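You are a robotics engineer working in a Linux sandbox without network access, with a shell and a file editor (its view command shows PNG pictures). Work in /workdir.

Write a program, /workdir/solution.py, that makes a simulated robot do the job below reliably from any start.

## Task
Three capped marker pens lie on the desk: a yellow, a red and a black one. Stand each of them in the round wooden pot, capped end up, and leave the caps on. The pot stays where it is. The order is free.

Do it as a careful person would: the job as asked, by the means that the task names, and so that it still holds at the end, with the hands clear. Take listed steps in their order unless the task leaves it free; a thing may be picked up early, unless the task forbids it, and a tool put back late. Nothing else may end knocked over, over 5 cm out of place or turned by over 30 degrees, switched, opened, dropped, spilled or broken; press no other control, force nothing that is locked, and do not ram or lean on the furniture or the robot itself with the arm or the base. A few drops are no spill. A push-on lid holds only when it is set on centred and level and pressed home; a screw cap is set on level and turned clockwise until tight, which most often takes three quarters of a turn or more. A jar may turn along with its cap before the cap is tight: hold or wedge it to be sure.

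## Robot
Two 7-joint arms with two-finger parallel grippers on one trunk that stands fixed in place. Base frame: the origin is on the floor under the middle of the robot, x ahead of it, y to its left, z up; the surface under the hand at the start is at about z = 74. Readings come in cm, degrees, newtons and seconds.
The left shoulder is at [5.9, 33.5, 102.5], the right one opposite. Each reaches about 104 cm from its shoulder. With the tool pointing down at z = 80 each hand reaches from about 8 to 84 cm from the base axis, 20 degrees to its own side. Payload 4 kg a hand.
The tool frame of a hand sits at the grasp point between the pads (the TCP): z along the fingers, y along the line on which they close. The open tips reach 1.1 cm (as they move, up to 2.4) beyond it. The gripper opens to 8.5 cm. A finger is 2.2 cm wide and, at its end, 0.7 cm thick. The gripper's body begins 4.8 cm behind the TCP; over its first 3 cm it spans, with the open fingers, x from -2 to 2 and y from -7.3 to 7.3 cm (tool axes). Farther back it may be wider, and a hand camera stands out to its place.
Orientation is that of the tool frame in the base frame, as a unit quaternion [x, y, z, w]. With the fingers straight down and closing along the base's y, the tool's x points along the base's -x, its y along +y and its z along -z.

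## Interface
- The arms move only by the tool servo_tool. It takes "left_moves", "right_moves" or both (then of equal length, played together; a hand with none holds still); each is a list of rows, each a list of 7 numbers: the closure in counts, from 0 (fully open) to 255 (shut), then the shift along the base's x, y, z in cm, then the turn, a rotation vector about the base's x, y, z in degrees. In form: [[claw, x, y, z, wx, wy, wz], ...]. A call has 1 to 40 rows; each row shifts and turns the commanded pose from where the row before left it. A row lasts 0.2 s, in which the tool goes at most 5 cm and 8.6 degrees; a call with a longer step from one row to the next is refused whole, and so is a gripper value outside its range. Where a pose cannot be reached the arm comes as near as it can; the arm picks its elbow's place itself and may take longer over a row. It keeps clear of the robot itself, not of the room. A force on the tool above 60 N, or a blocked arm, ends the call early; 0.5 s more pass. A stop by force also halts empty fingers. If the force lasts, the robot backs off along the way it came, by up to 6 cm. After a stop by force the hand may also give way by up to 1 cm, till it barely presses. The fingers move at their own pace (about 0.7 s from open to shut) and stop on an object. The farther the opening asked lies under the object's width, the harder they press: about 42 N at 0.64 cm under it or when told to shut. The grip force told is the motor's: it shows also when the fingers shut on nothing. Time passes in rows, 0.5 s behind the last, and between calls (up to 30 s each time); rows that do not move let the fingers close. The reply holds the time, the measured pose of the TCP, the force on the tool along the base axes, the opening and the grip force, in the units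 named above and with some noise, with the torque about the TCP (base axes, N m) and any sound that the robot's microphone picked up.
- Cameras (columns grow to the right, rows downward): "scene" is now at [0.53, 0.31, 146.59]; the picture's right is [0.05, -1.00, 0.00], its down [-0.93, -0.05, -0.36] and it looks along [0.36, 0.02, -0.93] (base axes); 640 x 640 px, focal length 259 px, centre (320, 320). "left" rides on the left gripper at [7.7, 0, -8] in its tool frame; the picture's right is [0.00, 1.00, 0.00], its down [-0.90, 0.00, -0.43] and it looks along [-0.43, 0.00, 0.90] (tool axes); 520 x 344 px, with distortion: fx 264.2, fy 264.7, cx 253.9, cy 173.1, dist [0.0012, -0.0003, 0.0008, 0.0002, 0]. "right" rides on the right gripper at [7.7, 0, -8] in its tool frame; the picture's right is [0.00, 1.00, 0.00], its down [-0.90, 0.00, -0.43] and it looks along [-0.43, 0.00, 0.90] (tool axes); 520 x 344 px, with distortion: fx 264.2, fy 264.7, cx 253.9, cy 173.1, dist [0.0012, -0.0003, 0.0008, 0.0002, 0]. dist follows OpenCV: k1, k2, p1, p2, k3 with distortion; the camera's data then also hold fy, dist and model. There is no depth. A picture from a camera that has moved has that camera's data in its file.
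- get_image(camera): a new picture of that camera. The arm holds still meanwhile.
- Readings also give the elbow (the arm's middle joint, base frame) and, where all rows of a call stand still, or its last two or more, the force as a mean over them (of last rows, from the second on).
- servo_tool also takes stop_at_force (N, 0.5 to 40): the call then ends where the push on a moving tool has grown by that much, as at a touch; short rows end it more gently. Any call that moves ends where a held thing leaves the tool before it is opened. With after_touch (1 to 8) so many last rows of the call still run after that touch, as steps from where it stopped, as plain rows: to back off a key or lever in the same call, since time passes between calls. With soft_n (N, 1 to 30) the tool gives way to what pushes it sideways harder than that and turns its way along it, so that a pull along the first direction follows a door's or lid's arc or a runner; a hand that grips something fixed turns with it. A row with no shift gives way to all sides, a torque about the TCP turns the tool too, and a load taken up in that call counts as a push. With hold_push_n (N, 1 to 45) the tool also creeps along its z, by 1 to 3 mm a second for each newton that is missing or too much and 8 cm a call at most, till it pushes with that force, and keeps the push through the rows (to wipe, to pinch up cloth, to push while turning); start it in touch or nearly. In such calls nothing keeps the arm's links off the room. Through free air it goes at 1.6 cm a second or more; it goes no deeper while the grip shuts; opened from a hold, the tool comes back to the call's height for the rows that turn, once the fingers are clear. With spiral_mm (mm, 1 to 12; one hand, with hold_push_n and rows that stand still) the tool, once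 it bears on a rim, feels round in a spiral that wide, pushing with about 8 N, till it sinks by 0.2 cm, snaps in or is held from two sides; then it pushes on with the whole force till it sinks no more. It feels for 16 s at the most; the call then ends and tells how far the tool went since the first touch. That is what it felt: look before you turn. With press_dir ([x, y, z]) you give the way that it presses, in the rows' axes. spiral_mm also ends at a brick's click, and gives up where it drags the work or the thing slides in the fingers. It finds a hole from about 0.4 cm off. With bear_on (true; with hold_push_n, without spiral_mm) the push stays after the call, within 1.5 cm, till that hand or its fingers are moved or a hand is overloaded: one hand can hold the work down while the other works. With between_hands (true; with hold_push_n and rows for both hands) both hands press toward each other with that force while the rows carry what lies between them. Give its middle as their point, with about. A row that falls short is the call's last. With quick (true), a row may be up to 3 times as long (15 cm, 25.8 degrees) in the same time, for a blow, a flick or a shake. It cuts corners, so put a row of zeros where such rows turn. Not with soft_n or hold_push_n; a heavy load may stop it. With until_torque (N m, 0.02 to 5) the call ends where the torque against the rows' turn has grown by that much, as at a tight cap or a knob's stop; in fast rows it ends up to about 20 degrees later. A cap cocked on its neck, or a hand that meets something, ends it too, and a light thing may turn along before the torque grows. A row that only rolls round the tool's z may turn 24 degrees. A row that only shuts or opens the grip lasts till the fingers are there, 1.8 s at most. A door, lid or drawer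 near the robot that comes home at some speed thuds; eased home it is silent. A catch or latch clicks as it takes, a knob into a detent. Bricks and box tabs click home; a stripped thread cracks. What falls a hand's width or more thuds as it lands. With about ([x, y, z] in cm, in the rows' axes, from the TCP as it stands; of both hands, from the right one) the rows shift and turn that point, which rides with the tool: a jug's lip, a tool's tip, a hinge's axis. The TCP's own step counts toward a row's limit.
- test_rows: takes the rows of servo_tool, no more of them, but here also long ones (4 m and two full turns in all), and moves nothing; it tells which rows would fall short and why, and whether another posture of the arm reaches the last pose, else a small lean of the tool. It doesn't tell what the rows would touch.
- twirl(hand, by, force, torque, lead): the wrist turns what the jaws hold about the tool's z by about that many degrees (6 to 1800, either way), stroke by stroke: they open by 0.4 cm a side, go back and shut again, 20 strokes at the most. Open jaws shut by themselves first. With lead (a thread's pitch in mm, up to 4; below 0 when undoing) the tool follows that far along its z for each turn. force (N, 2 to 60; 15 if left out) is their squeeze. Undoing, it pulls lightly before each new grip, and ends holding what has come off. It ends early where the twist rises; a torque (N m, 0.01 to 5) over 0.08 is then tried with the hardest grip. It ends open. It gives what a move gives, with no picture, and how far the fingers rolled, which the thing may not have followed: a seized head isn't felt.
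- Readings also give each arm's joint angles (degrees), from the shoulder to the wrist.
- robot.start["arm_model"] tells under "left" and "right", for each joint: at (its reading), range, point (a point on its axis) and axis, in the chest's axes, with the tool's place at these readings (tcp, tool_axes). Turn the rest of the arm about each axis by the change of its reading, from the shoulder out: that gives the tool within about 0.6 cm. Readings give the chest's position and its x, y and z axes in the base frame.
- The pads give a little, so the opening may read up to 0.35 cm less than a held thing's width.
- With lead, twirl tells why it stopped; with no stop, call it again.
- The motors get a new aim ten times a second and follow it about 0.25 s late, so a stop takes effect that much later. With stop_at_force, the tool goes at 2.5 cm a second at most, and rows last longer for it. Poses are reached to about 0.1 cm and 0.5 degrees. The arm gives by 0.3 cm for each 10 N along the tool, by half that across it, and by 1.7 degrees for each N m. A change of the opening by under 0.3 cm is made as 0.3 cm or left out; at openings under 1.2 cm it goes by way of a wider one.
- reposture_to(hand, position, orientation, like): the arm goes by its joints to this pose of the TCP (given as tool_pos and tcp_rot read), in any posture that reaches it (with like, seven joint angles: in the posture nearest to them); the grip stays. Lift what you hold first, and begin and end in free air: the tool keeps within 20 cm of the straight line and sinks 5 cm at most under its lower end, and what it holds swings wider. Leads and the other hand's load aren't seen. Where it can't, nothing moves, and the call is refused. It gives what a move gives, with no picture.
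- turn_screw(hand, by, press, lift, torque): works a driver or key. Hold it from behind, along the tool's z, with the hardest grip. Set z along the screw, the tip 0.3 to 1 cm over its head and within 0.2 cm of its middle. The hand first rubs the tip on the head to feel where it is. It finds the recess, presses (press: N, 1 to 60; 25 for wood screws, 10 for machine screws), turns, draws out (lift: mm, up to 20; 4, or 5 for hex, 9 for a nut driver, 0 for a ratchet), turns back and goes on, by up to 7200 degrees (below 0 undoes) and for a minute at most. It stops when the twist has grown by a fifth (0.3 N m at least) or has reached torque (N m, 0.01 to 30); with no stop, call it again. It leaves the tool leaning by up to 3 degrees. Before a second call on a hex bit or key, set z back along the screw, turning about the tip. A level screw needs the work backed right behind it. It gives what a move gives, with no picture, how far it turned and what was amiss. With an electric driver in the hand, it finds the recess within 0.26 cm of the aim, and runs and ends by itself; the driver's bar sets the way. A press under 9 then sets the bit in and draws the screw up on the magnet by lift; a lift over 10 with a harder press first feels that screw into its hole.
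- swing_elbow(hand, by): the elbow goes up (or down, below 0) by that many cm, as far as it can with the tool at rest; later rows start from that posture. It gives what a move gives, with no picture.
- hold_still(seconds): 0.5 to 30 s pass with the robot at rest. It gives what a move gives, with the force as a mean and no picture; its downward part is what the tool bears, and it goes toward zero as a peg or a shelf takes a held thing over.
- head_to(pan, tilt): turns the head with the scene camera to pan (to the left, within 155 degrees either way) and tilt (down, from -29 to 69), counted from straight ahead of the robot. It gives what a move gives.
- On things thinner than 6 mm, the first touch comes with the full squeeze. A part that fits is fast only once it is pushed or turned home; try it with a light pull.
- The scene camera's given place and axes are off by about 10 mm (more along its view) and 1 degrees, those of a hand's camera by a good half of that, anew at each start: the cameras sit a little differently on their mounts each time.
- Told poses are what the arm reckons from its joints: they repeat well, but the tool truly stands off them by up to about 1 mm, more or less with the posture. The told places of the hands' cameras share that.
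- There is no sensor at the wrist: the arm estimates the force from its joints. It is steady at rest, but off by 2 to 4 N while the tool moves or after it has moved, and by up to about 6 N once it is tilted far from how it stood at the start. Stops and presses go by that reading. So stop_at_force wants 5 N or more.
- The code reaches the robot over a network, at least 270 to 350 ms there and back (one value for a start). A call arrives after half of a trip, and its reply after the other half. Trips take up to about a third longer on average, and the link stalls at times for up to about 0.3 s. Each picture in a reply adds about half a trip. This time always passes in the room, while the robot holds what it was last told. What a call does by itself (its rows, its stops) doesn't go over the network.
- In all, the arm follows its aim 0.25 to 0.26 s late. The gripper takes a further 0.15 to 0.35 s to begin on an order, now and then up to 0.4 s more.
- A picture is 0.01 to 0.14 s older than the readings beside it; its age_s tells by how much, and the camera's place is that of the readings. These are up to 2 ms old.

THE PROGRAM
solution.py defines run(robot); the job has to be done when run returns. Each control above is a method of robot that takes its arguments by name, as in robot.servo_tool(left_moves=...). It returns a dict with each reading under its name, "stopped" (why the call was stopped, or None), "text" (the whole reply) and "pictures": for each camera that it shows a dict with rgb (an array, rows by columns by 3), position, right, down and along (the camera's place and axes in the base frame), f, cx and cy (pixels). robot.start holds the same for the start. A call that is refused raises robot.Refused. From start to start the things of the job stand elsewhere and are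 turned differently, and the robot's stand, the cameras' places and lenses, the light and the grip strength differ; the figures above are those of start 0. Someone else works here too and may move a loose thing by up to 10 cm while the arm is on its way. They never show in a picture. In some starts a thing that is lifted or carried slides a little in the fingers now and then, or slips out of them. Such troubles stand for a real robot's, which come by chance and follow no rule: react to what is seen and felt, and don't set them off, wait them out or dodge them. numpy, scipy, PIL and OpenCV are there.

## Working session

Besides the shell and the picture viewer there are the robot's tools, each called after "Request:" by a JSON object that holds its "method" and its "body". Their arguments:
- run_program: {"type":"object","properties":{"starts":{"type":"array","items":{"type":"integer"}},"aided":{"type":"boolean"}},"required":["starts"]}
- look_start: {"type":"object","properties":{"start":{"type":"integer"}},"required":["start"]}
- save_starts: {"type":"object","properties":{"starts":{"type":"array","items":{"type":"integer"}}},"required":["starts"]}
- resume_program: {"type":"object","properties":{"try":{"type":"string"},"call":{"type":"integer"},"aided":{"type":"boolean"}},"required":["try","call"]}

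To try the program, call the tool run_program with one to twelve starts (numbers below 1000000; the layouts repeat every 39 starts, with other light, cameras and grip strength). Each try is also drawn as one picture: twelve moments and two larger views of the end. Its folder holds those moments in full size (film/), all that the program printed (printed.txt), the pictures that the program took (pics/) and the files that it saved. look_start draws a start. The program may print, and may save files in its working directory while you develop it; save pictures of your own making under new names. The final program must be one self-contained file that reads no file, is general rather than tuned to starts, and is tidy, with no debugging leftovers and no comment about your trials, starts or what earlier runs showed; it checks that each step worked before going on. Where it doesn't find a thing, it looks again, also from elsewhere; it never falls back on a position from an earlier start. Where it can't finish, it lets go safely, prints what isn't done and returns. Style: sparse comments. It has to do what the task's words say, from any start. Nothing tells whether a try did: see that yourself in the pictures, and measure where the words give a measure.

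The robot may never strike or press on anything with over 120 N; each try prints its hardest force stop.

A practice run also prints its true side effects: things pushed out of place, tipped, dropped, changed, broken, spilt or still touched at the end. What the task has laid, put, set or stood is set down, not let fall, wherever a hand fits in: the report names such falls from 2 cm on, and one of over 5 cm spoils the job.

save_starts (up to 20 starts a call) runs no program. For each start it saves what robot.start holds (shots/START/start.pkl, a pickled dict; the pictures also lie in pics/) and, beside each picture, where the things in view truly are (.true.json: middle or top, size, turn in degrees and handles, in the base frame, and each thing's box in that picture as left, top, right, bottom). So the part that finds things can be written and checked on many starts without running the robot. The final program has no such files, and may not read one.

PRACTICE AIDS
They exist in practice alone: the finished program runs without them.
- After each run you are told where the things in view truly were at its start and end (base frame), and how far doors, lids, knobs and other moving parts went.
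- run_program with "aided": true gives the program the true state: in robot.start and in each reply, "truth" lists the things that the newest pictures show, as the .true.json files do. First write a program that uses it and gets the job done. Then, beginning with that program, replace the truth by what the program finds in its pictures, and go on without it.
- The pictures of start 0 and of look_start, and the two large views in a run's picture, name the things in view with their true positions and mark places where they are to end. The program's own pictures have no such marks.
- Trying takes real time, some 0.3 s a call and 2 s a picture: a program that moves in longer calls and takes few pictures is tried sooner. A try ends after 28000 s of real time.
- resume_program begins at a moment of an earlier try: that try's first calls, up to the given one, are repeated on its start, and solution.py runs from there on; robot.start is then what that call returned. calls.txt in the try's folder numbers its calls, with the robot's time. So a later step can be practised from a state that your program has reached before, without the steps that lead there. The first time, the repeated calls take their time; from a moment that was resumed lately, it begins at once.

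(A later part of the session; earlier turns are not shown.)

```bash
cd /workdir; cat src/e_find.py
```

```text
FINE = 0.25


def radii(reach, cell=FINE):
    span = np.arange(-int(reach / cell) - 1, int(reach / cell) + 2) * cell
    return np.hypot(*np.meshgrid(span, span))


def spread(image, mask):
    """The mean of an image under a mask, at every place."""
    return cv2.filter2D(np.float32(image), -1, np.float32(mask / mask.sum()), borderType=cv2.BORDER_CONSTANT)


def blend(layers, seen):
    return (np.array(layers) * seen).sum(axis=0) / np.maximum(np.sum(seen, axis=0), 1)


def peak(score):
    return np.unravel_index(np.argmax(score), score.shape)


def desk_plane(z, cell=FINE):
    return level_grid(GRID[0, 0], GRID[-1, -1] + CELL, cell, z)


def spot_pot(views):
    """Where the pot is: the one round patch of wood whose grain crosses the desk's."""
    plane = desk_plane(DESK + 5.5)
    grain = []
    for view in views:
        shade = cv2.GaussianBlur(view.sample(view.tones["shade"], plane), (0, 0), 0.8)
        wood = cv2.erode(view.sample(view.tones["wood"], plane), np.ones((5, 5)))
        grain.append(ramp(np.abs(np.gradient(shade, axis=1)), 0.015, 0.06) * wood)
    grain = ramp(spread(blend(grain, [view.sees(plane) for view in views]), radii(1) <= 1), 0.1, 0.45)
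    score = spread(grain, radii(6.5) <= 6.5) - 0.5 * spread(grain, np.abs(radii(10) - 9) <= 1)
    return fit_pot(views, plane[peak(score)]) if score.max() > 0.4 else None


def fit_pot(views, guess):
    """The middle of the pot's mouth, a dark disc in a lighter ring."""
    plane = level_grid(guess - 11, guess + 11, 0.1, POT_TOP - 2)
    seen = [view.sees(plane) for view in views]
    light = blend([np.minimum(view.sample(view.tones["light"], plane), 0.8) for view in views], seen)
    wood = blend([view.sample(view.tones["wood"], plane) for view in views], seen)
    pens = blend([view.sample(view.tones["red"] + view.tones["yellow"], plane) for view in views], seen)
    radius = radii(5.2, 0.1)
    ring, throat = (radius > 4.0) & (radius < 5.2), (radius > 1.5) & (radius < 3.6)
    score = spread(light * wood + pens * 0.5, ring) - spread(light * (1 - pens) + pens * 0.5, throat)
    score[np.linalg.norm((plane - guess)[..., :2], axis=-1) > 5] = -1
    return np.r_[plane[peak(score)][:2], DESK] if score.max() > 0.1 else None


def pot_unmoved(before, now, pot):
    """Whether a later picture from the same place still shows the pot's grain where it was, as far as it shows it."""
    plane = level_grid(pot - 6, pot + 6, FINE, DESK + 5.5)
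    seen = before.sees(plane) & now.sees(plane) & (np.linalg.norm((plane - pot)[..., :2], axis=-1) < 5.8)
    details = []
    for view in (before, now):
        shade = view.sample(view.tones["shade"], plane)
        details.append(cv2.GaussianBlur(shade, (0, 0), 1.0) - cv2.GaussianBlur(shade, (0, 0), 4.0))
        seen &= cv2.erode(view.sample(view.tones["wood"], plane), np.ones((3, 3))) > 0.5
    if (before.sees(plane) & now.sees(plane)).mean() < 0.25:
        return True
    return seen.sum() > 100 and np.corrcoef(details[0][seen], details[1][seen])[0, 1] > 0.45


def behind_pot(pot, eye, points):
    hidden = np.zeros(points.shape[:-1], bool)
    if pot is not None:
        for z, radius in ((DESK + 2.5, POT_BELLY), (DESK + 6.0, POT_BELLY), (POT_TOP - 0.5, POT_RIM)):
            share = (z - points[..., 2:]) / (eye[2] - points[..., 2:] + 1e-6)
            crossing = points + share * (eye - points)
            hidden |= (np.abs(share[..., 0] - 0.5) < 0.5) & (np.linalg.norm((crossing - pot)[..., :2], axis=-1) < radius)
    return hidden


class Backdrop:
    """How the desk looks without the pens, so that the black one can be told from dark things under it."""
    cell = 0.125

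    def __init__(self, views, world):
        plane = desk_plane(DESK + 0.25, self.cell)
        seen = [view.sees(plane) & ~behind_pot(world.pot, view.pos, plane) for view in views]
        for pen in world.lying.values():
            seen &= pen.distance(plane) > 0.6
        self.layers = {"known": np.any(seen, axis=0), "bare": world.lookup(world.inside, plane) > 0.5}
        for tone in ("shade", "warmth"):
            stack = np.where(seen, [view.sample(view.tones[tone], plane) for view in views], np.nan)
            stack -= np.nanmedian(stack - np.nanmedian(stack, axis=0), axis=(1, 2), keepdims=True)
            self.layers[tone] = np.nan_to_num(np.nanmedian(stack, axis=0))

    def applied(self, view):
        """The view, with only that left as black off the bare desk which has turned lighter or greyer."""
        rows, columns = view.clear.shape
        spots = view.on_level(np.stack(np.meshgrid(np.arange(columns), np.arange(rows)), axis=-1), DESK + 0.25)
        index = np.float32(np.clip((spots - GRID[0, 0])[..., 1::-1] / self.cell, -9, 9999))
        before = {name: cv2.remap(np.float32(layer), index, None, cv2.INTER_LINEAR) for name, layer in self.layers.items()}
        known, change = (before["known"] > 0.99) & (view.clear > 0), {}
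        for tone in ("shade", "warmth"):
            rise = cv2.GaussianBlur(view.tones[tone] - before[tone], (0, 0), 1.0)
            rise = np.where(known, rise - np.median(rise[known]), 0)
            change[tone] = rise - (cv2.medianBlur(np.uint8(np.clip(rise * 100 + 128, 0, 255)), 61) / 100 - 1.28)
        new = np.float32(ramp(np.maximum(change["shade"], -0.7 * change["warmth"]), 0.06, 0.16))
        new = cv2.morphologyEx(new, cv2.MORPH_OPEN, np.ones((3, 3)))
        view.tones["black"] = view.tones["black"] * np.maximum(new, np.maximum(before["bare"], ~known))
        view.compared = True
        return view


def strips(view, tone, pens, along, across):
    """A tone of the view, read along and across each of some pens, and the points of their axes where it was read."""
    tails, axes = (np.array([getattr(pen, name) for pen in pens])[:, None] for name in ("tail", "axis"))
    cos = np.abs((unit(tails + axes * PEN_LENGTH - view.pos) * axes).sum(axis=-1))
    end_face = CAP_RADIUS * cos / np.sqrt(1.05 - cos ** 2)
    spine = tails + (along + end_face * (along > PEN_LENGTH))[..., None] * axes
    points = spine[:, :, None] + across[:, None] * unit(np.cross(axes, spine - view.pos))[:, :, None]
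    return view.sample(view.tones[tone], points.reshape(len(pens), -1, 3)).reshape(points.shape[:-1]), spine


def likeness(views, pens, pot=None, start=0.0):
    """For each of some guesses at one pen, from -1 to 1, how well the views show it there, from `start` to its cap."""
    along = np.r_[-0.8, -0.4, np.linspace(start + 0.2, PEN_LENGTH - 0.2, 16), PEN_LENGTH + 0.4, PEN_LENGTH + 0.8]
    within = (along > 0) & (along < PEN_LENGTH)
    weights = np.where(within, 1.0, 1.5) * ((along > 0) | (start == 0))
    total, count = 0.0, 0.0
    for view in views:
        tone, spine = strips(view, pens[0].colour, pens, along, np.array([-1.3, -0.95, -0.5, 0.0, 0.5, 0.95, 1.3]))
        core, flanks = tone[..., 2:5].mean(axis=-1), tone[..., [0, 1, 5, 6]].mean(axis=-1)
        seen = view.sees(spine) & ~behind_pot(pot, view.pos, spine)
        total += (np.where(within, core - flanks, -core) * weights * seen).sum(axis=1)
        count += (seen & within).sum(axis=1)
    return total / np.maximum(count, 9)


def spot_pens(views, colour, pot, near=None):
    """(score, pen) for the bars of a colour that lie on the desk, best first; either end may be the cap."""
    plane = desk_plane(PEN_Z) if near is None else level_grid(near - 20, near + 20, FINE, PEN_Z)
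    seen = [view.sees(plane) & ~behind_pot(pot, view.pos, plane) for view in views]
    tone, wood = (blend([view.sample(view.tones[name], plane) for view in views], seen) for name in (colour, "wood"))
    x, y = np.meshgrid(*[np.arange(-9, 9.01, FINE)] * 2, indexing="ij")
    angles, scores = np.arange(0, 180, 4), []
    for cos, sin, _ in map(heading, angles):
        along, across = np.abs(x * cos + y * sin), y * cos - x * sin
        core, ends = (along < 6.8) & (np.abs(across) < 0.45), (np.abs(along - 8.2) < 0.7) & (np.abs(across) < 0.45)
        flanks = [(along < 6.8) & (np.abs(across - side) < 0.4) for side in (-1.5, 1.5)]
        score = spread(tone, core) - 0.5 * spread(tone, ends) - np.maximum(*(spread(tone, flank) for flank in flanks))
        if colour == "black" and not views[0].compared:
            score *= 0.3 + 0.7 * spread(wood, flanks[0] | flanks[1])
        scores.append(score)
    angles, score, found = angles[np.argmax(scores, axis=0)], np.max(scores, axis=0), []
    while score.max() > 0.1 and len(found) < 4:
        index = peak(score)
        found.append((score[index], lying(colour, plane[index], angles[index])))
        score[found[-1][1].distance(plane) < 3] = 0
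    return found


def settle(views, pen, pot):
    """The place near a guess where a lying pen matches the views best, and how well."""
    steps = np.stack(np.meshgrid(*[np.linspace(-1, 1, 5)] * 3), axis=-1).reshape(-1, 3)
    for reach in (0.8, 0.4, 0.2, 0.1):
        side, angle = np.cross(UP, pen.axis), bearing(pen.axis)
        pens = [lying(pen.colour, pen.middle + a * pen.axis + b * side / 2, angle + 4 * c) for a, b, c in steps * reach]
        scores = likeness(views, pens, pot)
        a, b, c = np.average(steps, axis=0, weights=np.exp((scores - scores.max()) / 0.01)) * reach
        pen = lying(pen.colour, pen.middle + a * pen.axis + b * side / 2, angle + 4 * c)
    return pen, likeness(views, [pen], pot)[0]


def cap_step(view, pen, pot):
    """The step that both edges of a pen show where its cap should begin, less the one they show at the other end."""
    near, across = np.linspace(0.4, 1.6, 13), np.arange(0.3, 1.2, 0.04)
    along = np.r_[PEN_LENGTH - CAP_LENGTH + near, PEN_LENGTH - CAP_LENGTH - near, CAP_LENGTH - near, CAP_LENGTH + near]
    edges = []
    for side in (-1, 1):
        tone, spine = strips(view, pen.colour, [pen], along, side * across)
        edges.append(np.minimum.accumulate(np.maximum(tone[0], across < 0.4), axis=1).sum(axis=1) * 0.04)
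    widths = np.reshape(edges, (2, 2, 2, -1)).mean(axis=-1)
    step = widths[..., 0] - widths[..., 1]
    step = np.maximum(step.sum(axis=0) - np.maximum(np.abs(step[0] - step[1]) - 0.08, 0), 0)
    step *= (view.sees(spine) & ~behind_pot(pot, view.pos, spine)).reshape(2, -1).all(axis=1)
    return step[0] - step[1]


def measure_pen(view, guess, pot):
    """A lying pen as a close view shows it, near a guess; None if it is not there."""
    found = spot_pens([view], guess.colour, pot, near=guess.middle)
    if not found or found[0][0] < 0.4:
        return None
    pen, score = settle([view], found[0][1], pot)
    if score < 0.55:
        return None
    if pen.axis @ guess.axis < 0:
        pen = pen.reversed()
    step = cap_step(view, pen, pot)
    if step < -0.07:
        pen = pen.reversed()
    pen.cap_seen = abs(step) > 0.07
    return pen


def spot_potted(views, colour, pot):
    """The pen of a colour whose upper end stands out of the pot in two of the views, or None."""
    tops = [top for top in level_grid((-6.4, -6.4), (6.5, 6.5), 0.32, 0).reshape(-1, 3) if np.linalg.norm(top) < 6.5]
    pens = []
    for top, share in product(tops, (0.22, -0.4)):
        lean = top * (1 - share) / PEN_LENGTH
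        pens.append(Pen(colour, np.r_[(pot + top * share)[:2], POT_FLOOR + 0.2], lean + UP * np.sqrt(1 - lean @ lean)))
    each = np.sort([likeness([view], pens, start=PEN_LENGTH - CAP_LENGTH) for view in views], axis=0)
    scores = 0.4 * each[-1] + 0.6 * each[-2]
    return pens[np.argmax(scores)] if scores.max() > 0.58 else None


def spot_held(close, far, held, pos, rot, pot):
    """The pen in the tool frame, moved if the hand's camera shows clearly that it has slid or tipped in the fingers."""
    pinch = held.at(CAP_HOLD)
    guesses = [held]
    for tip, slide in product(np.arange(-40, 41, 2.0), np.arange(-1, 2.1, 0.5)):
        axis = turn([0, tip, 0]) @ held.axis
        guesses.append(Pen(held.colour, pinch - axis * (CAP_HOLD + slide), axis))
    pens = [guess.from_frame(pos, rot) for guess in guesses]
    scores = likeness([close], pens)
    if scores.max() < max(0.7, scores[0] + 0.2):
        return held
    scores += likeness([far], pens, pot) - [0.03 * guess.apart(held) for guess in guesses]
    return guesses[np.argmax(scores)]


def map_clutter(views, pot):
    """A bound on the height of what stands on the desk, and where the desk is bare.

    Space is free where some view looks through it at bare wood or at a pattern that lies flat.
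    """
    plane = desk_plane(DESK + 0.25)
    seen = np.array([view.sees(plane) & ~behind_pot(pot, view.pos, plane) for view in views])
    wood = seen & [view.sample(view.tones["wood"], plane) > 0.5 for view in views]
    glare = ~wood & [view.sample(view.tones["light"], plane) > 0.85 for view in views]
    under_pot = np.linalg.norm((plane - pot)[..., :2], axis=-1) < POT_BELLY + 1
    bare = under_pot | (wood.sum(axis=0) >= np.maximum(0.55 * (seen & ~glare).sum(axis=0), 1))
    labels = ndimage.label(ndimage.binary_opening(bare, radii(0.5) <= 0.5))[0]
    bare = labels == np.argmax(np.bincount(labels[labels > 0], minlength=1))
    bare = cv2.morphologyEx(np.uint8(bare), cv2.MORPH_CLOSE, np.uint8(radii(1.3) <= 1.3)) > 0
    front = np.argmax(bare.mean(axis=1) > 0.3)

    shades = [cv2.GaussianBlur(view.sample(view.tones["shade"], plane), (0, 0), 1.0) for view in views]
    details = [shade - cv2.GaussianBlur(shade, (0, 0), 3.0) for shade in shades]
    power = [cv2.GaussianBlur(detail ** 2, (0, 0), 4.0) + 2e-4 for detail in details]
    agreed = np.zeros((len(views), *bare.shape), int)
    for i, j in combinations(range(len(views)), 2):
        shared = cv2.GaussianBlur(details[i] * details[j], (0, 0), 4.0) / np.sqrt(power[i] * power[j])
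        agreed[[i, j]] += (shared > 0.8) & seen[i] & seen[j]

    height = np.full(GRID.shape[:2], TALLEST)
    for view, wooden, votes in zip(views, wood, agreed):
        free = wooden & bare
        free[:front + 2] = True
        free = cv2.morphologyEx(np.uint8(free), cv2.MORPH_CLOSE, np.uint8(radii(0.5) <= 0.5))
        free |= cv2.erode(free | (votes >= 2), np.uint8(radii(1.5) <= 1.5))
        for level in np.arange(0, TALLEST, CELL):
            hit = view.pos + (GRID - view.pos) * (view.pos[2] - DESK) / (view.pos[2] - DESK - level)
            index = np.float32((hit - GRID[0, 0])[..., 1::-1] / FINE)
            height[(cv2.remap(free, index, None, cv2.INTER_NEAREST) > 0) & (height > level)] = level
    height[:front // 2 + 2] = height[under_pot[::2, ::2]] = 0
    slim = ndimage.grey_opening(height, footprint=radii(1.3, CELL) <= 1.3)
    height[(slim == 0) & (height <= 3)] = 0
    overhang = ndimage.grey_dilation(np.minimum(height, 4.0), footprint=radii(1.0, CELL) <= 1.0)
    return np.maximum(height, overhang), bare[::2, ::2]
```

```bash
cd /workdir; cat src/f_plan.py src/g_move.py
```

```text
FINGER_TIP, FINGER_HALF = 2.35, 1.1
APPROACH_GAP, RELEASE_GAP = 3.2, 3.0
CAP_HOLD = 11.8
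SLANTS = (55, 62, 48, 68)
HOVER, HIGH_HOVER = 5.0, 16.0
LEAN, FOOT_OUT = 8.0, 1.1


@dataclass
class Grip:
    arm: "Arm"
    hold: float
    slant: float
    flip: bool = False
    cost: float = 0.0

    def key(self, pen):
        return pen.colour, self.arm.side, self.hold, self.slant, self.flip

    def pose(self, pen, world):
        """The tool pose that pinches a lying pen `hold` from its tail, the fingers at `slant` to its length.

        The hand leans over the cap end, or over the tail if flipped, with its camera on top.
        """
        sin, cos = np.sin(np.radians(self.slant)), np.cos(np.radians(self.slant))
        sense = -1 if self.flip else 1
        z, x = -cos * sense * pen.axis - sin * UP, -sin * sense * pen.axis + cos * UP
        rot = np.c_[x, np.cross(z, x), z]
        beside = pen.at(self.hold) + np.outer([-2.2, -1.3, 1.3, 2.2], rot[:, 1])
        lowest = 0.15 if world.lookup(world.inside, beside).min() > 0.3 else 0.33
        depth = CAP_RADIUS - lowest
        back = depth * cos / sin
        ahead = min(depth * sin / max(cos, 1e-6), 2 * FINGER_HALF / sin - back)
        corner = pen.at(self.hold + sense * (ahead - back) / 2)
        corner[2] = DESK + lowest
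        return corner - FINGER_TIP * z + FINGER_HALF * x, rot


@dataclass
class Stand:
    """How a pen goes into the pot: the bearing of the fingers and the side that the pen leans to."""
    toward: float
    side: float
    cost: float = 0.0

    def pose(self, held, pot):
        back = unit(np.array([0.0, 0.0, -1.0]) + held.axis * held.axis[2])
        in_tool = np.c_[held.axis, back, np.cross(held.axis, back)]
        behind = -heading(self.toward)
        rot = turn(heading(self.side + 90) * LEAN) @ np.c_[UP, behind, np.cross(UP, behind)] @ in_tool.T
        foot = np.array([pot[0], pot[1], POT_FLOOR + 0.1]) + heading(self.side) * FOOT_OUT
        return foot - rot @ held.tail, rot


def by_cost(plans, limit=np.inf):
    return sorted((plan for plan in plans if plan.cost < limit), key=lambda plan: plan.cost)


def tightness(gap, wanted):
    return (max(0.0, wanted - gap) / 0.6) ** 2


def reach_cost(arm, poses):
    """The cost of the best posture at the worst of the poses; infinite where one is out of reach."""
    if any(np.linalg.norm(pos - 20 * rot[:, 2] - arm.other.rest[0]) < 22 for pos, rot in poses):
        return np.inf
    options = [arm.kin.postures(pos, rot) for pos, rot in poses]
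    return max(option[0][0] if option else np.inf for option in options)


def grip_cost(world, grip, pen, least):
    pos, rot = grip.pose(pen, world)
    spheres = carried(hand_spheres(APPROACH_GAP), pos, rot)
    gap = min(world.clearance(spheres[4:], pen.colour), world.clearance(spheres[:4], pen.colour) + 0.7)
    if gap < least:
        return np.inf
    return (tightness(gap, 1.8) + reach_cost(grip.arm, [(pos, rot), (pos + UP * HIGH_HOVER, rot)])
            + grip.arm.reluctance + 3 * world.failures[grip.key(pen)])


def entry_height(world):
    """How far a pen is raised from the pot's floor to pass over the rim and the other pens."""
    return max([POT_TOP] + [pen.at(PEN_LENGTH)[2] for pen in world.potted.values()]) + 2.5 - POT_FLOOR


def plan_stands(world, arm, held):
    """Ways to stand the held pen in the pot, best first."""
    hand = hand_spheres(RELEASE_GAP)
    others = list(world.potted.values())
    best = {}
    for toward, offset in product(arm.kin.outward * -np.arange(15, 136, 15), np.arange(-120, 121, 20)):
        stand = Stand(toward, toward + offset)
        pos, rot = stand.pose(held, world.pot)
        gap = min(world.clearance(carried(hand[4:], pos, rot), held.colour),
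                  world.clearance(carried(hand[:4], pos, rot), held.colour, pot=False))
        shaft = held.from_frame(pos, rot).at(np.linspace(1, PEN_LENGTH, 8))
        crowding = sum(tightness(pen.distance(shaft).min() - BODY_RADIUS, 0.3) for pen in others)
        stand.cost = tightness(gap, 1.2) + crowding + (0 if others else (offset / 40) ** 2)
        stand.cost += ((abs(toward) - 80) / 40) ** 2
        stand.cost += 2 * world.failures[held.colour, toward, stand.side]
        best[toward] = by_cost([stand, best.get(toward, stand)])[0]
    for stand in best.values():
        pos, rot = stand.pose(held, world.pot)
        stand.cost += reach_cost(arm, [(pos, rot), (pos + UP * entry_height(world), rot)])
    return by_cost(best.values(), 30)


def plan_upright(world, arm, stand):
    """Where to turn the held pen upright: near the hand, low, and away from the pot and the desk's edge."""
    pos, rot = stand.pose(arm.held, world.pot)
    places = np.array([pos + heading(angle) * out + UP * up
                       for angle, out, up in product(range(0, 360, 15), (12, 15, 18), range(3, 18, 2))])
    gaps = world.clearance(carried(arm.shape(), 0, rot) + np.c_[places, np.zeros(len(places))][:, None], arm.held.colour)
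    costs = ((np.linalg.norm((places - arm.pose[0])[:, :2], axis=1) / 14) ** 2 + ((places[:, 2] - pos[2]) / 7) ** 2
             + (np.maximum(0, world.front + 12 - places[:, 0]) / 4) ** 2 + np.maximum(0, 3.5 - gaps) ** 2)
    options = [(costs[i] + reach_cost(arm, [(places[i], rot)]), i) for i in np.argsort(costs)[:60] if gaps[i] > 1.5]
    return [(places[i], rot) for cost, i in sorted(options) if np.isfinite(cost)]


def stand_costs(world, arms, colour):
    """For each arm and slant, the cost of standing a pen that is held like that."""
    sample = lying(colour, world.pot, 0)
    costs = {}
    for arm, slant in product(arms, SLANTS):
        held = sample.in_frame(*Grip(arm, CAP_HOLD, slant).pose(sample, world))
        stands = plan_stands(world, arm, held)
        if stands:
            costs[arm, slant] = stands[0].cost + ((slant - SLANTS[0]) / 12) ** 2
    return costs


def plan_cap_grips(world, pen, standing, least=0.7):
    """Slanted grips on the cap, from which the pen can go straight into the pot, best first."""
    grips = [Grip(arm, CAP_HOLD, slant, cost=cost) for (arm, slant), cost in standing.items()]
    for grip in grips:
        grip.cost += grip_cost(world, grip, pen, least)
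    return by_cost(grips)


def plan_body_grips(world, pen, arms, least=0.3):
    """Grips that serve to shift a pen on the desk, best first."""
    grips = [Grip(arm, hold, slant, flip, ((hold - 7) / 3) ** 2 + ((90 - slant) / 35) ** 2)
             for arm, hold, slant, flip in product(arms, (7, 4.5, 9, 2, 12), (90, 72, 55), (False, True))]
    for grip in grips:
        grip.cost += grip_cost(world, grip, pen, least)
    return by_cost(grips)


def clear_places(world, pen, arm):
    """(cost, pen) for places near a pen where it can lie on bare desk with room to take it by its cap, best first."""
    offsets = level_grid((-20, -20), (20.1, 20.1), 2.0, 0.0).reshape(-1, 3)
    moves = np.c_[offsets, np.zeros(len(offsets))][:, None]
    places = []
    for spin in range(-180, 180, 15):
        turned = lying(pen.colour, pen.middle, bearing(pen.axis) + spin)
        body = turned.spheres() + moves
        hand = carried(hand_spheres(APPROACH_GAP), *Grip(arm, CAP_HOLD, SLANTS[0]).pose(turned, world)) + moves
        gap = np.minimum(world.clearance(body, pen.colour), world.clearance(hand, pen.colour))
        edge = body[..., 0].min(axis=1) - world.front
        fine = (gap > 1.2) & (edge > 4) & (world.lookup(world.inside, body[..., :3]).min(axis=1) > 2.2)
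        cost = ((offsets ** 2).sum(axis=1) / 12 ** 2 + (spin / 70) ** 2 + (np.maximum(0, 3 - gap) / 1.2) ** 2
                + (np.maximum(0, 10 - edge) / 4) ** 2)
        places += [(cost[i], Pen(pen.colour, turned.tail + offsets[i], turned.axis)) for i in np.flatnonzero(fine)]
    return sorted(places, key=lambda entry: entry[0])


def plan_shift(world, pen, arms, standing):
    """(cost, grip, place) for moving a pen to where it can then be taken by its cap."""
    grips = plan_body_grips(world, pen, arms)
    best = (np.inf, None, None)
    for cost, place in clear_places(world, pen, arms[0])[:400] if grips else []:
        if cost + grips[0].cost + min(standing.values(), default=0) > best[0]:
            break
        for then in plan_cap_grips(world, place, standing, least=1.2)[:1]:
            for grip in grips[:8]:
                total = cost + then.cost + grip.cost
                if total < best[0]:
                    total += shift_cost(world, grip, pen, place)
                    best = min(best, (total, grip, place), key=lambda entry: entry[0])
    return best


def shift_cost(world, grip, pen, place):
    """The cost of carrying a pen just above the desk to a place; infinite where that cannot be done."""
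    spin, way = wrap(bearing(place.axis) - bearing(pen.axis)), place.middle - pen.middle
    steps = [lying(pen.colour, pen.middle + share * way, bearing(pen.axis) + share * spin)
             for share in np.linspace(0, 1, 13)]
    poses = [grip.pose(step, world) for step in steps]
    hand = hand_spheres(APPROACH_GAP)
    swept = np.array([np.vstack([carried(hand, *pose), step.spheres()]) for pose, step in zip(poses, steps)])
    gaps = world.clearance(swept + np.r_[UP, 0], pen.colour)
    if gaps.min() < min(1.0, gaps[0] - 0.1):
        return np.inf
    joints, worst = None, 0.0
    for pos, rot in poses[::3]:
        options = grip.arm.kin.postures(pos, rot, joints)
        if not options or joints is not None and np.abs(options[0][1] - joints).max() > 90:
            return np.inf
        worst, joints = max(worst, options[0][0]), options[0][1]
    return worst + tightness(gaps[-1], 2.0)


class Link:
    """The robot's controls, with the latest readings kept."""

    def __init__(self, robot):
        self.robot = robot
        self.state = dict(robot.start)

    def call(self, name, **arguments):
        try:
            reply = getattr(self.robot, name)(**arguments)
        except self.robot.Refused as error:
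            raise Refusal(str(error)) from error
        self.state.update(reply)
        return reply


class Arm:
    """One arm's moves, each of them checked."""

    def __init__(self, link, world, side, reluctance):
        self.link, self.world, self.side, self.reluctance = link, world, side, reluctance
        self.kin = Kinematics(link.state, side)
        self.rest = np.array([38.0, self.kin.outward * 42, DESK + 35]), attitude(0, self.kin.outward * 20)
        self.gap_asked = OPEN_GAP
        self.other = None
        self.held = None

    def reading(self, name):
        return np.array(self.link.state[f"{self.side}_{name}"], float)

    @property
    def pose(self):
        return self.reading("tool_pos"), Rotation.from_quat(self.reading("tcp_rot")).as_matrix()

    @property
    def holding(self):
        return 0.95 < self.reading("finger_gap") < 1.9 and self.reading("grip_force") > 8

    def shape(self):
        hand = hand_spheres(max(float(self.reading("finger_gap")), 1.6))
        return hand if self.held is None else np.vstack([hand, self.held.spheres()])

    def body(self):
        shoulder, elbow, wrist = self.kin.forward(self.reading("joint angles"))[2][1::2]
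        links = np.vstack([np.linspace(shoulder, elbow, 9), np.linspace(elbow, wrist, 7)])
        hand = carried(hand_spheres(float(self.reading("finger_gap"))), *self.pose)
        return np.vstack([hand, np.c_[links, np.full(len(links), 5.5)]])

    def rows(self, steps):
        claw = int(np.clip(round((OPEN_GAP - self.gap_asked) / GAP_PER_COUNT), 0, 255))
        return {f"{self.side}_moves": [[claw, *map(float, step)] for step in steps]}

    def fingers(self, gap):
        if gap != self.gap_asked:
            self.gap_asked = gap
            self.link.call("servo_tool", **self.rows(np.zeros((1, 6))))

    def check_load(self):
        if self.held is not None and not self.holding:
            colour, self.held = self.held.colour, None
            raise Trouble(f"the {colour} pen slipped out of the fingers")

    def check_arrival(self, stopped, pos):
        self.check_load()
        if stopped or np.linalg.norm(self.pose[0] - pos) > 1.0:
            raise Trouble(f"the {self.side} arm fell short: {stopped or 'out of reach'}")

    def line(self, pos, rot=None, step=2.0):
        start, axes = self.pose
        move = np.r_[pos - start, turn_between(axes, axes if rot is None else rot)]
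        count = int(np.clip(np.ceil(max(np.linalg.norm(move[:3]) / step, np.linalg.norm(move[3:]) / 6)), 1, 40))
        return [move / count] * count

    def reaches(self, steps):
        return "fall short" not in self.link.call("test_rows", **self.rows(steps))["text"]

    def glide(self, pos, rot=None, step=2.0, feel=None):
        """Go in a straight line. With `feel` (N) the move ends at a touch; tells whether it did."""
        guard = {"stop_at_force": feel} if feel else {}
        stopped = self.link.call("servo_tool", **self.rows(self.line(pos, rot, step)), **guard)["stopped"]
        if stopped and feel:
            self.check_load()
            return True
        self.check_arrival(stopped, pos)
        return False

    def lower(self, pos, rot, step, feel, expected=-np.inf):
        """Go down to a pose or a touch, and tell whether it touched; above `expected`, a touch has to repeat."""
        level = np.inf
        while self.glide(pos, rot, step, feel):
            if self.pose[0][2] > level - 0.2 or self.pose[0][2] < expected:
                return True
            level = self.pose[0][2]
        return False

    def gaps(self, start, end):
        """The clearance along the way from one posture to another."""
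        shape, count = self.shape(), int(np.abs(end - start).max() / 2.5) + 3
        swept = np.array([carried(shape, *self.kin.forward(joints)[:2]) for joints in np.linspace(start, end, count)])
        gap = self.world.clearance(swept, self.held and self.held.colour)
        gap = np.minimum(gap, (swept[..., 2] - swept[..., 3]).min(axis=1) - DESK)
        other = carried(self.other.shape(), *self.other.pose)
        apart = np.linalg.norm(swept[:, :, None, :3] - other[:, :3], axis=-1) - swept[:, :, None, 3] - other[:, 3]
        gap = np.minimum(gap, apart.min(axis=(1, 2)) - 2)
        if self.held is not None:
            gap = np.minimum(gap, swept[:, -5, 0] - self.world.front - 4)
        return gap

    def route(self, start, end):
        """Postures that lead clear of everything from `start` to `end`, over the lowest way that serves."""
        first, last = self.kin.forward(start)[0], self.kin.forward(end)[0]
        direct = self.gaps(start, end)
        wanted = min(1.5, direct[0] - 0.2, direct[-1] - 0.2)

        def clear(a, b):
            path = np.array([self.kin.forward(joints)[0] for joints in np.linspace(a, b, 7)])
            bow = np.linalg.norm(path - np.linspace(path[0], path[-1], 7), axis=1).max()
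            return bow < 8 and path[:, 2].min() > path[[0, -1], 2].min() - 3 and self.gaps(a, b).min() >= wanted

        if clear(start, end):
            return [start, end]
        for level in max(first[2], last[2]) + np.array([0.0, 4.0, 8.0, 14.0, 22.0]):
            stops = [start]
            for share in np.linspace(0, 1, 5):
                joints = start + share * (end - start)
                pos = first + share * (last - first)
                joints = self.kin.refine(joints, np.r_[pos[:2], level], self.kin.forward(joints)[1])
                if joints is not None and self.kin.room(joints) > 3:
                    stops.append(joints)
            stops.append(end)
            way = [0]
            while way[-1] is not None and way[-1] < len(stops) - 1:
                way.append(next((i for i in range(len(stops) - 1, way[-1], -1) if clear(stops[way[-1]], stops[i])), None))
            if way[-1] is not None:
                return [stops[i] for i in way]
        return None

    def swing(self, start, end):
        """Go by the joints to a posture; tells whether the robot would."""
        pos, rot = self.kin.forward(end)[:2]
        try:
            reply = self.link.call("reposture_to", hand=self.side, position=pos.tolist(), like=end.tolist(),
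                                   orientation=Rotation.from_matrix(rot).as_quat().tolist())
        except Refusal:
            return False
        self.check_arrival(reply["stopped"], pos)
        return True

    def steer(self, start, end):
        """Lead the tool along the way that it takes between two postures; tells whether that is in reach."""
        for count in (5, 10, 15, 20, 25, 30, 35, 40):
            poses = [self.pose] + [self.kin.forward(joints)[:2] for joints in np.linspace(start, end, count + 1)[1:]]
            steps = np.array([np.r_[b[0] - a[0], turn_between(a[1], b[1])] for a, b in zip(poses, poses[1:])])
            longest = np.linalg.norm(steps.reshape(-1, 2, 3), axis=2).max(axis=0)
            if (longest < (2.0, 6.0)).all():
                break
        if (longest > (4.5, 8.4)).any() or not self.reaches(steps):
            return False
        self.check_arrival(self.link.call("servo_tool", **self.rows(steps))["stopped"], poses[-1][0])
        return True

    def travel(self, pos, rot):
        """Go through free air to a pose, in a posture that leaves the joints some room."""
        means = (self.swing, self.steer) if self.held is None else (self.steer, self.swing)
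        for choice in range(4):
            start = self.reading("joint angles")
            options = self.kin.postures(pos, rot, start)
            end = self.kin.refine(options[choice][1], pos, rot) if choice < len(options) else None
            way = None if end is None else self.route(start, end)
            if way and all(any(go(a, b) for go in means) for a, b in zip(way, way[1:])):
                return
        raise NoWay(f"the {self.side} arm finds no clear way")

    def travel_to_any(self, poses):
        for pos, rot in poses[:5]:
            try:
                return self.travel(pos, rot)
            except NoWay:
                continue
        raise NoWay(f"the {self.side} arm finds no clear way")

    def rise(self, height):
        pos = self.pose[0]
        if pos[2] < height:
            self.glide(np.r_[pos[:2], height])

    def park(self):
        if np.linalg.norm(self.pose[0] - self.rest[0]) > 1:
            self.travel(*self.rest)
```

```bash
cd /workdir; cat src/h_eyes.py src/i_job.py; cat dbg.py
```

```text
# x, y toward the arm's own side, height over the desk, lean, bearing toward the arm's own side
SURVEY = [(34, 30, 28, 0, 40), (36, 14, 26, 0, 165), (38, 8, 26, 0, 100), (41, 18, 30, -20, 10),
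          (33, 6, 30, 0, 0), (41, -4, 28, -20, -10), (33, -16, 28, 0, -10), (36, -6, 28, 0, -65)]
HAND_CAMERA = np.array([7.7, 0.0, -8.0])


class Eyes:
    """Takes pictures from where they are needed, and calibrates each camera before its first use."""

    def __init__(self, link, world, arms):
        self.link, self.world, self.arms = link, world, arms
        self.mounts = {}

    def view(self, camera):
        view = View(self.link.call("get_image", camera=camera)["pictures"][camera], camera)
        view.body = np.vstack([arm.body() for arm in self.arms])
        view.place(self.mounts.get(camera, np.zeros(6)))
        view.hide(margin=0.0 if camera in self.mounts else 0.8)
        return view

    def overview(self):
        for arm in self.arms:
            arm.park()
        if np.abs(np.subtract(self.link.state["head pan, tilt"], HEAD)).max() > 1:
            self.link.call("head_to", pan=HEAD[0], tilt=HEAD[1])
        return self.view("scene")

    def survey(self, arm):
        """Views of the whole desk by a hand's camera, and last one by the head's."""
        arm.other.park()
        arm.fingers(OPEN_GAP)
        views, out = [], arm.kin.outward
        for x, y, height, lean, toward in SURVEY:
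            try:
                arm.travel(np.array([x, out * y, DESK + height]), attitude(lean, out * toward))
                views.append(self.view(arm.side))
            except NoWay:
                continue
        scene = self.overview()
        for camera, own, known, slack in ((arm.side, views, [], 0.6), ("scene", [scene], views, 1.0)):
            if camera not in self.mounts:
                self.mounts[camera] = calibrate(own, known, slack)
                for view in own:
                    view.hide(margin=0.0)
        return views + [scene]

    def ready(self, arm):
        if arm.side not in self.mounts:
            self.survey(arm)
        arm.other.park()

    def look_at(self, target, distance, slope=90.0, bearings=range(-120, 121, 30)):
        """A hand camera's view of a point, from straight above it or down a slope."""
        for arm in self.arms:
            options, joints = [], arm.reading("joint angles")
            for toward, extra in product(bearings, (0, 5, 10)):
                rot = attitude(90 - slope - 12, toward)
                sight = heading(toward) * np.cos(np.radians(slope)) - UP * np.sin(np.radians(slope))
                pos = target - sight * (distance + extra) - rot @ HAND_CAMERA
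                if self.world.clearance(carried(arm.shape(), pos, rot)) > 2.5 and reach_cost(arm, [(pos, rot)]) < 20:
                    options.append((arm.kin.postures(pos, rot, joints)[0][0] + extra / 2, pos, rot))
            if options:
                self.ready(arm)
                arm.travel_to_any([pose for _, *pose in sorted(options, key=lambda option: option[0])])
                return self.view(arm.side)
        raise NoWay("no hand can look there")


class Job:
    def __init__(self, robot):
        self.link, self.world = Link(robot), World()
        self.arms = [Arm(self.link, self.world, "right", 0.0), Arm(self.link, self.world, "left", 8.0)]
        self.arms[0].other, self.arms[1].other = self.arms[::-1]
        self.eyes = Eyes(self.link, self.world, self.arms)
        self.scene = None
        self.survey = []
        self.surveys = 0
        self.pot_looked_into = False
        self.taken = None

    def map_desk(self):
        self.surveys += 1
        views = self.eyes.survey(self.arms[0 if self.surveys != 3 else 1])
        pot = spot_pot(views[-1:])
        self.world.pot = spot_pot(views) if pot is None else pot
        if self.world.pot is None:
            raise Trouble("the pot is not in sight")
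        self.world.set_clutter(*map_clutter(views, self.world.pot))
        self.survey, self.scene, self.pot_looked_into = views, views[-1], False

    def follow_pot(self):
        """Take a new overview; if the pot is no longer where it was, find it again."""
        world, before, self.scene = self.world, self.scene, self.eyes.overview()
        if not pot_unmoved(before, self.scene, world.pot):
            pot = spot_pot([self.scene])
            if pot is None:
                self.survey = []
                raise Trouble("the pot is not in sight")
            if np.linalg.norm(pot - world.pot) > 0.7:
                world.potted = {pen.colour: pen.from_frame(pot - world.pot, np.eye(3)) for pen in world.potted.values()}
                world.pot, self.pot_looked_into = pot, False

    def look_into_pot(self):
        """See where exactly the pot is and which pens stand in it; if one is missing, look from more sides."""
        world = self.world
        views = [self.eyes.look_at(world.pot, 34)]
        pot = fit_pot(views, world.pot)
        if pot is None:
            self.survey = []
            raise Trouble("the pot is not where it was seen")
        world.pot = pot
        wanted, found = [colour for colour in COLOURS if colour not in world.lying], {}
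        for bearings in ((-30, 0, 30), (60, 90), (-60, -90)):
            if len(found) < len(wanted):
                with suppress(NoWay):
                    views.append(self.eyes.look_at(pot + UP * 12, 24, 55, bearings))
                    found = {colour: pen for colour in wanted if (pen := spot_potted(views, colour, pot))}
        world.potted, self.pot_looked_into = found, True

    def find_lying(self, colour):
        pot, known = self.world.pot, self.world.lying.pop(colour, None)
        if known:
            pen, score = settle([self.scene], known, pot)
            if score > 0.35 and pen.apart(known) < 0.9:
                return known
        guesses = [pen for views in ([self.scene], self.survey) for _, pen in spot_pens(views, colour, pot)[:2]]
        for i, guess in enumerate(guesses):
            if all(np.linalg.norm(guess.middle - earlier.middle) > 4 for earlier in guesses[:i]):
                with suppress(NoWay):
                    if pen := measure_pen(self.eyes.look_at(guess.middle, 24), guess, pot):
                        return pen
        return None

    def search_desk(self):
        for colour in COLOURS:
            if colour not in self.world.potted and (pen := self.find_lying(colour)):
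                self.world.lying[colour] = pen

    def take_stock(self):
        if self.survey:
            self.follow_pot()
        else:
            self.map_desk()
        self.search_desk()
        if not self.pot_looked_into:
            expected = set(self.world.potted)
            self.look_into_pot()
            if expected - set(self.world.potted):
                raise Trouble("a pen has not stayed in the pot")

    def advance(self):
        """Stand the pen that is easiest to take, or else shift one to where it can be taken."""
        world = self.world
        standing = {colour: stand_costs(world, self.arms, colour) for colour in world.lying}
        plans = [(grip.cost, grip, pen, None) for pen in world.lying.values() if pen.cap_seen
                 for grip in plan_cap_grips(world, pen, standing[pen.colour])[:1]]
        if min((plan[0] for plan in plans), default=np.inf) > 8:
            for pen in world.lying.values():
                cost, grip, place = plan_shift(world, pen, self.arms, standing[pen.colour])
                plans.append((cost + 3, grip, pen, place))
        cost, grip, pen, place = min(plans, key=lambda plan: plan[0], default=(np.inf, None, None, None))
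        if not np.isfinite(cost):
            self.survey = []
            raise Trouble("no pen is in sight and in reach")
        world.failures[grip.key(pen)] += 1
        self.pick(grip, pen)
        if place:
            self.lay(grip, place)
        else:
            self.stand(grip.arm)
        world.failures[grip.key(pen)] -= 1

    def check_pot(self):
        view = self.eyes.view("scene")
        return view if pot_unmoved(self.scene, view, self.world.pot) else None

    def pick(self, grip, pen):
        world, arm = self.world, grip.arm
        self.eyes.ready(arm)
        arm.fingers(APPROACH_GAP)
        pos, rot = grip.pose(pen, world)
        arm.travel(pos + UP * HIGH_HOVER, rot)
        if not self.check_pot():
            raise Trouble("the pot has been moved")
        arm.travel(pos + UP * HOVER, rot)
        seen = measure_pen(self.eyes.view(arm.side), pen, world.pot)
        if seen is None or seen.apart(pen) > 1.2:
            del world.lying[pen.colour]
            raise Trouble(f"the {pen.colour} pen is not where it was")
        pos, rot = grip.pose(seen, world)
        arm.glide(pos + UP * 3, rot)
        if arm.lower(pos + UP, rot, 0.5, 10) or arm.lower(pos, rot, 0.25, 8) and arm.pose[0][2] > pos[2] + 0.55:
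            raise Trouble(f"the fingers met something at the {pen.colour} pen")
        arm.fingers(0.0)
        del world.lying[pen.colour]
        if not arm.holding:
            raise Trouble(f"the fingers missed the {pen.colour} pen")
        arm.held, self.taken = seen.in_frame(*arm.pose), (grip, seen)
        arm.glide(arm.pose[0] + UP * 1.5)

    def lay(self, grip, place):
        arm = grip.arm
        pos, rot = grip.pose(place, self.world)
        if not arm.reaches(arm.line(pos + UP * 1.5, rot)):
            arm.glide(arm.pose[0] + UP * 2)
            arm.travel(pos + UP * 3, rot)
        arm.glide(pos + UP * 1.5, rot)
        arm.lower(pos, rot, 0.25, 6, expected=pos[2] + 0.4)
        arm.held = None
        arm.fingers(APPROACH_GAP)
        self.world.lying[place.colour] = place
        arm.glide(pos + UP * HOVER)

    def stand(self, arm):
        world, gripped = self.world, arm.held
        inward = max(0.0, world.front + 8 - arm.held.from_frame(*arm.pose).middle[0])
        arm.glide(arm.pose[0] + [inward, 0, 2])
        for _ in range(3):
            stand = self.bring_over_pot(arm, gripped)
            if stand is None:
                arm.rise(POT_TOP + 21)
                self.follow_pot()
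            elif self.put_in(arm, stand):
                return
        raise Trouble(f"the {arm.held.colour} pen does not go into the pot")

    def bring_over_pot(self, arm, gripped):
        """Turn the pen upright and hold it over the pot; None if the pot turns out to have been moved."""
        world = self.world
        stand = self.best_stand(arm)
        arm.travel_to_any(plan_upright(world, arm, stand))
        scene = self.check_pot()
        if not scene:
            return None
        held = spot_held(self.eyes.view(arm.side), scene, gripped, *arm.pose, world.pot)
        if held is not arm.held:
            arm.held = held
            stand = self.best_stand(arm)
        pos, rot = stand.pose(arm.held, world.pot)
        arm.travel(pos + UP * entry_height(world), rot)
        return stand if self.check_pot() else None

    def best_stand(self, arm):
        for stand in plan_stands(self.world, arm, arm.held):
            return stand
        raise Trouble(f"the {arm.side} hand has no room at the pot")

    def put_in(self, arm, stand):
        """Lower the pen until it rests on the pot's floor and let go; if it meets anything else, draw it out."""
        pos, rot = stand.pose(arm.held, self.world.pot)
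        above = pos + UP * entry_height(self.world)
        self.pot_looked_into = False
        arm.glide(above, rot)
        blocked = arm.lower(pos + UP * 2.2, rot, 0.5, 7)
        if blocked or not arm.lower(pos - UP * 0.7, rot, 0.15, 5, expected=pos[2] + 0.4):
            self.world.failures[arm.held.colour, stand.toward, stand.side] += 1
            arm.glide(above, rot)
            return False
        pen, arm.held = arm.held.from_frame(*arm.pose), None
        arm.fingers(RELEASE_GAP)
        self.world.potted[pen.colour] = pen
        arm.glide(arm.pose[0] - rot[:, 2] * 4 + UP * 2, step=1.0)
        arm.glide(arm.pose[0] + UP * 5)
        return True

    def put_back(self, arm):
        """Lay the held pen on a clear part of the desk."""
        grip, pen = self.taken
        places = [place for _, place in clear_places(self.world, pen, arm)[:200]
                  if np.isfinite(grip_cost(self.world, grip, place, 1.0))]
        for place in places[:3] + [pen]:
            pos, rot = grip.pose(place, self.world)
            try:
                arm.travel(pos + UP * 3, rot)
            except NoWay:
                continue
            return self.lay(grip, place)

    def recover(self):
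        """Leave both hands empty and above the things on the desk."""
        self.pot_looked_into = False
        for arm in self.arms:
            if arm.held is not None:
                arm.glide(arm.pose[0] + UP * 2)
                self.put_back(arm)
            if arm.held is None:
                arm.fingers(max(arm.gap_asked, APPROACH_GAP))
                arm.rise(POT_TOP + 10)

    def finish(self):
        """Work until all pens are seen standing in the pot, or the tries are used up."""
        troubled = False
        for _ in range(24):
            try:
                if troubled:
                    self.recover()
                self.take_stock()
                if len(self.world.potted) == len(COLOURS):
                    break
                self.advance()
                troubled = False
            except Trouble as trouble:
                print(f"{trouble}; looking again")
                troubled = True
                if self.surveys > 4:
                    break


def run(robot):
    job = Job(robot)
    job.finish()
    try:
        job.recover()
        for arm in job.arms:
            arm.park()
    except Trouble as trouble:
        print(f"the hands could not be parked: {trouble}")
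    missing = [colour for colour in COLOURS if colour not in job.world.potted]
    print(f"not done: not seen standing in the pot: {', '.join(missing)}" if missing else "all three pens stand in the pot")


import pickle as _pickle, builtins as _b, time as _time
np.set_printoptions(precision=2,suppress=True,linewidth=220)
_LOG=open('log.txt','w',buffering=1); _SHOTS=[]; _J=[]
def _log(*a): _b.print('%6.1f'%(_J[0].link.state['time_s'] if _J else 0),*a,file=_LOG)
def print(*a): _log('PRINT',*a); _b.print(*a)
def _fmt(x):
    if isinstance(x,Pen): return f'Pen({x.colour} mid={x.middle} b={bearing(x.axis):.0f} up={np.degrees(np.arcsin(x.axis[2])):.0f} cap={x.cap_seen})'
    if isinstance(x,Grip): return f'Grip({x.arm.side} {x.hold} {x.slant} {x.flip} c={x.cost:.1f})'
    if isinstance(x,Stand): return f'Stand({x.toward:.0f} {x.side:.0f} c={x.cost:.1f})'
    if isinstance(x,View): return f'V{getattr(x,"n","")}'
    if isinstance(x,Arm): return x.side
    if isinstance(x,(list,tuple)): return '['+', '.join(map(_fmt,x[:4]))+']'
    if isinstance(x,(float,np.floating)): return '%.2f'%x
    if isinstance(x,(Job,World,Eyes,dict)): return ''
    if isinstance(x,np.ndarray) and x.size>7: return '..'
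    return str(x)
def _trace(owner,name,args=True,result=True):
    f=owner[name] if isinstance(owner,dict) else getattr(owner,name)
    def g(*a,**k):
        if not result: _log(name,*map(_fmt,a))
        t=_time.process_time(); r=f(*a,**k); t=_time.process_time()-t
        if result: _log('  ',name,*(map(_fmt,a) if args else []),'->',_fmt(r),'cpu %.1f'%t if t>2 else '')
        return r
    owner.__setitem__(name,g) if isinstance(owner,dict) else setattr(owner,name,g)
for _n in('spot_pot','fit_pot','measure_pen','spot_potted','cap_step'): _trace(globals(),_n)
for _n in('calibrate','plan_shift','pot_unmoved'): _trace(globals(),_n,args=False)
_held=spot_held
def spot_held(close,far,held,*a):
    r=_held(close,far,held,*a); P=[held.from_frame(*a[:2])]
    _log('   held',close.n,far.n,'like %.2f %.2f'%(likeness([close],P)[0],likeness([far],P,a[2])[0]),'same' if r is held else f'CHANGED {r.tail-held.tail}'); _SHOTS[close.n]['held']=(held.colour,held.tail,held.axis); return r
for _n in('pick','lay','put_in','put_back','recover','map_desk'): _trace(Job,_n,result=False)
_trace(Arm,'lower',args=False)
_call=Link.call
def _c(self,name,**k):
    try: r=_call(self,name,**k)
    except Refusal as e: _log('   REFUSED',name,str(e)[:90]); raise
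    if name=='test_rows' and 'fall short' in r['text']: _log('   short',r['text'][:160].replace('\n',' '))
    heard=[l for l in r.get('text','').split('\n') if 'sound' in l or 'heard' in l]
    if r.get('stopped') or heard: _log('   !',name,str(r.get('stopped'))[:75],heard,[a.pose[0] for a in _J[0].arms if a.pose[0][2]<105],[a.reading('contact_force') for a in _J[0].arms if a.pose[0][2]<105])
    for a in _J[0].arms:
        if a.held is not None and name in('servo_tool','reposture_to'):
            q=a.held.from_frame(*a.pose); _log('      carry gap %.2f f %.0f'%(a.reading('finger_gap'),a.reading('grip_force')),'tail',q.tail,'cap',q.at(14),'rows',len(k.get(a.side+'_moves',[])))
    if name=='get_image':
        p=dict(r['pictures'][k['camera']]); p['cam']=k['camera']; p['tag']=''; p['mount']=_J[0].eyes.mounts.get(k['camera'])
        p['state']={k:v for k,v in self.state.items() if k not in('pictures','text','arm_model')}; _SHOTS.append(p)
    return r
Link.call=_c
_view=Eyes.view
def _v(self,camera):
    v=_view(self,camera); v.n=len(_SHOTS)-1; return v
Eyes.view=_v
_init=Job.__init__
def _i(self,robot): _init(self,robot); _J.append(self)
Job.__init__=_i
_run=run
def run(robot):
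    try: _run(robot)
    finally:
        _log('END',_fmt(list(_J[0].world.potted.values())),_J[0].world.pot)
        _pickle.dump(_SHOTS,open('shots.pkl','wb'))
```

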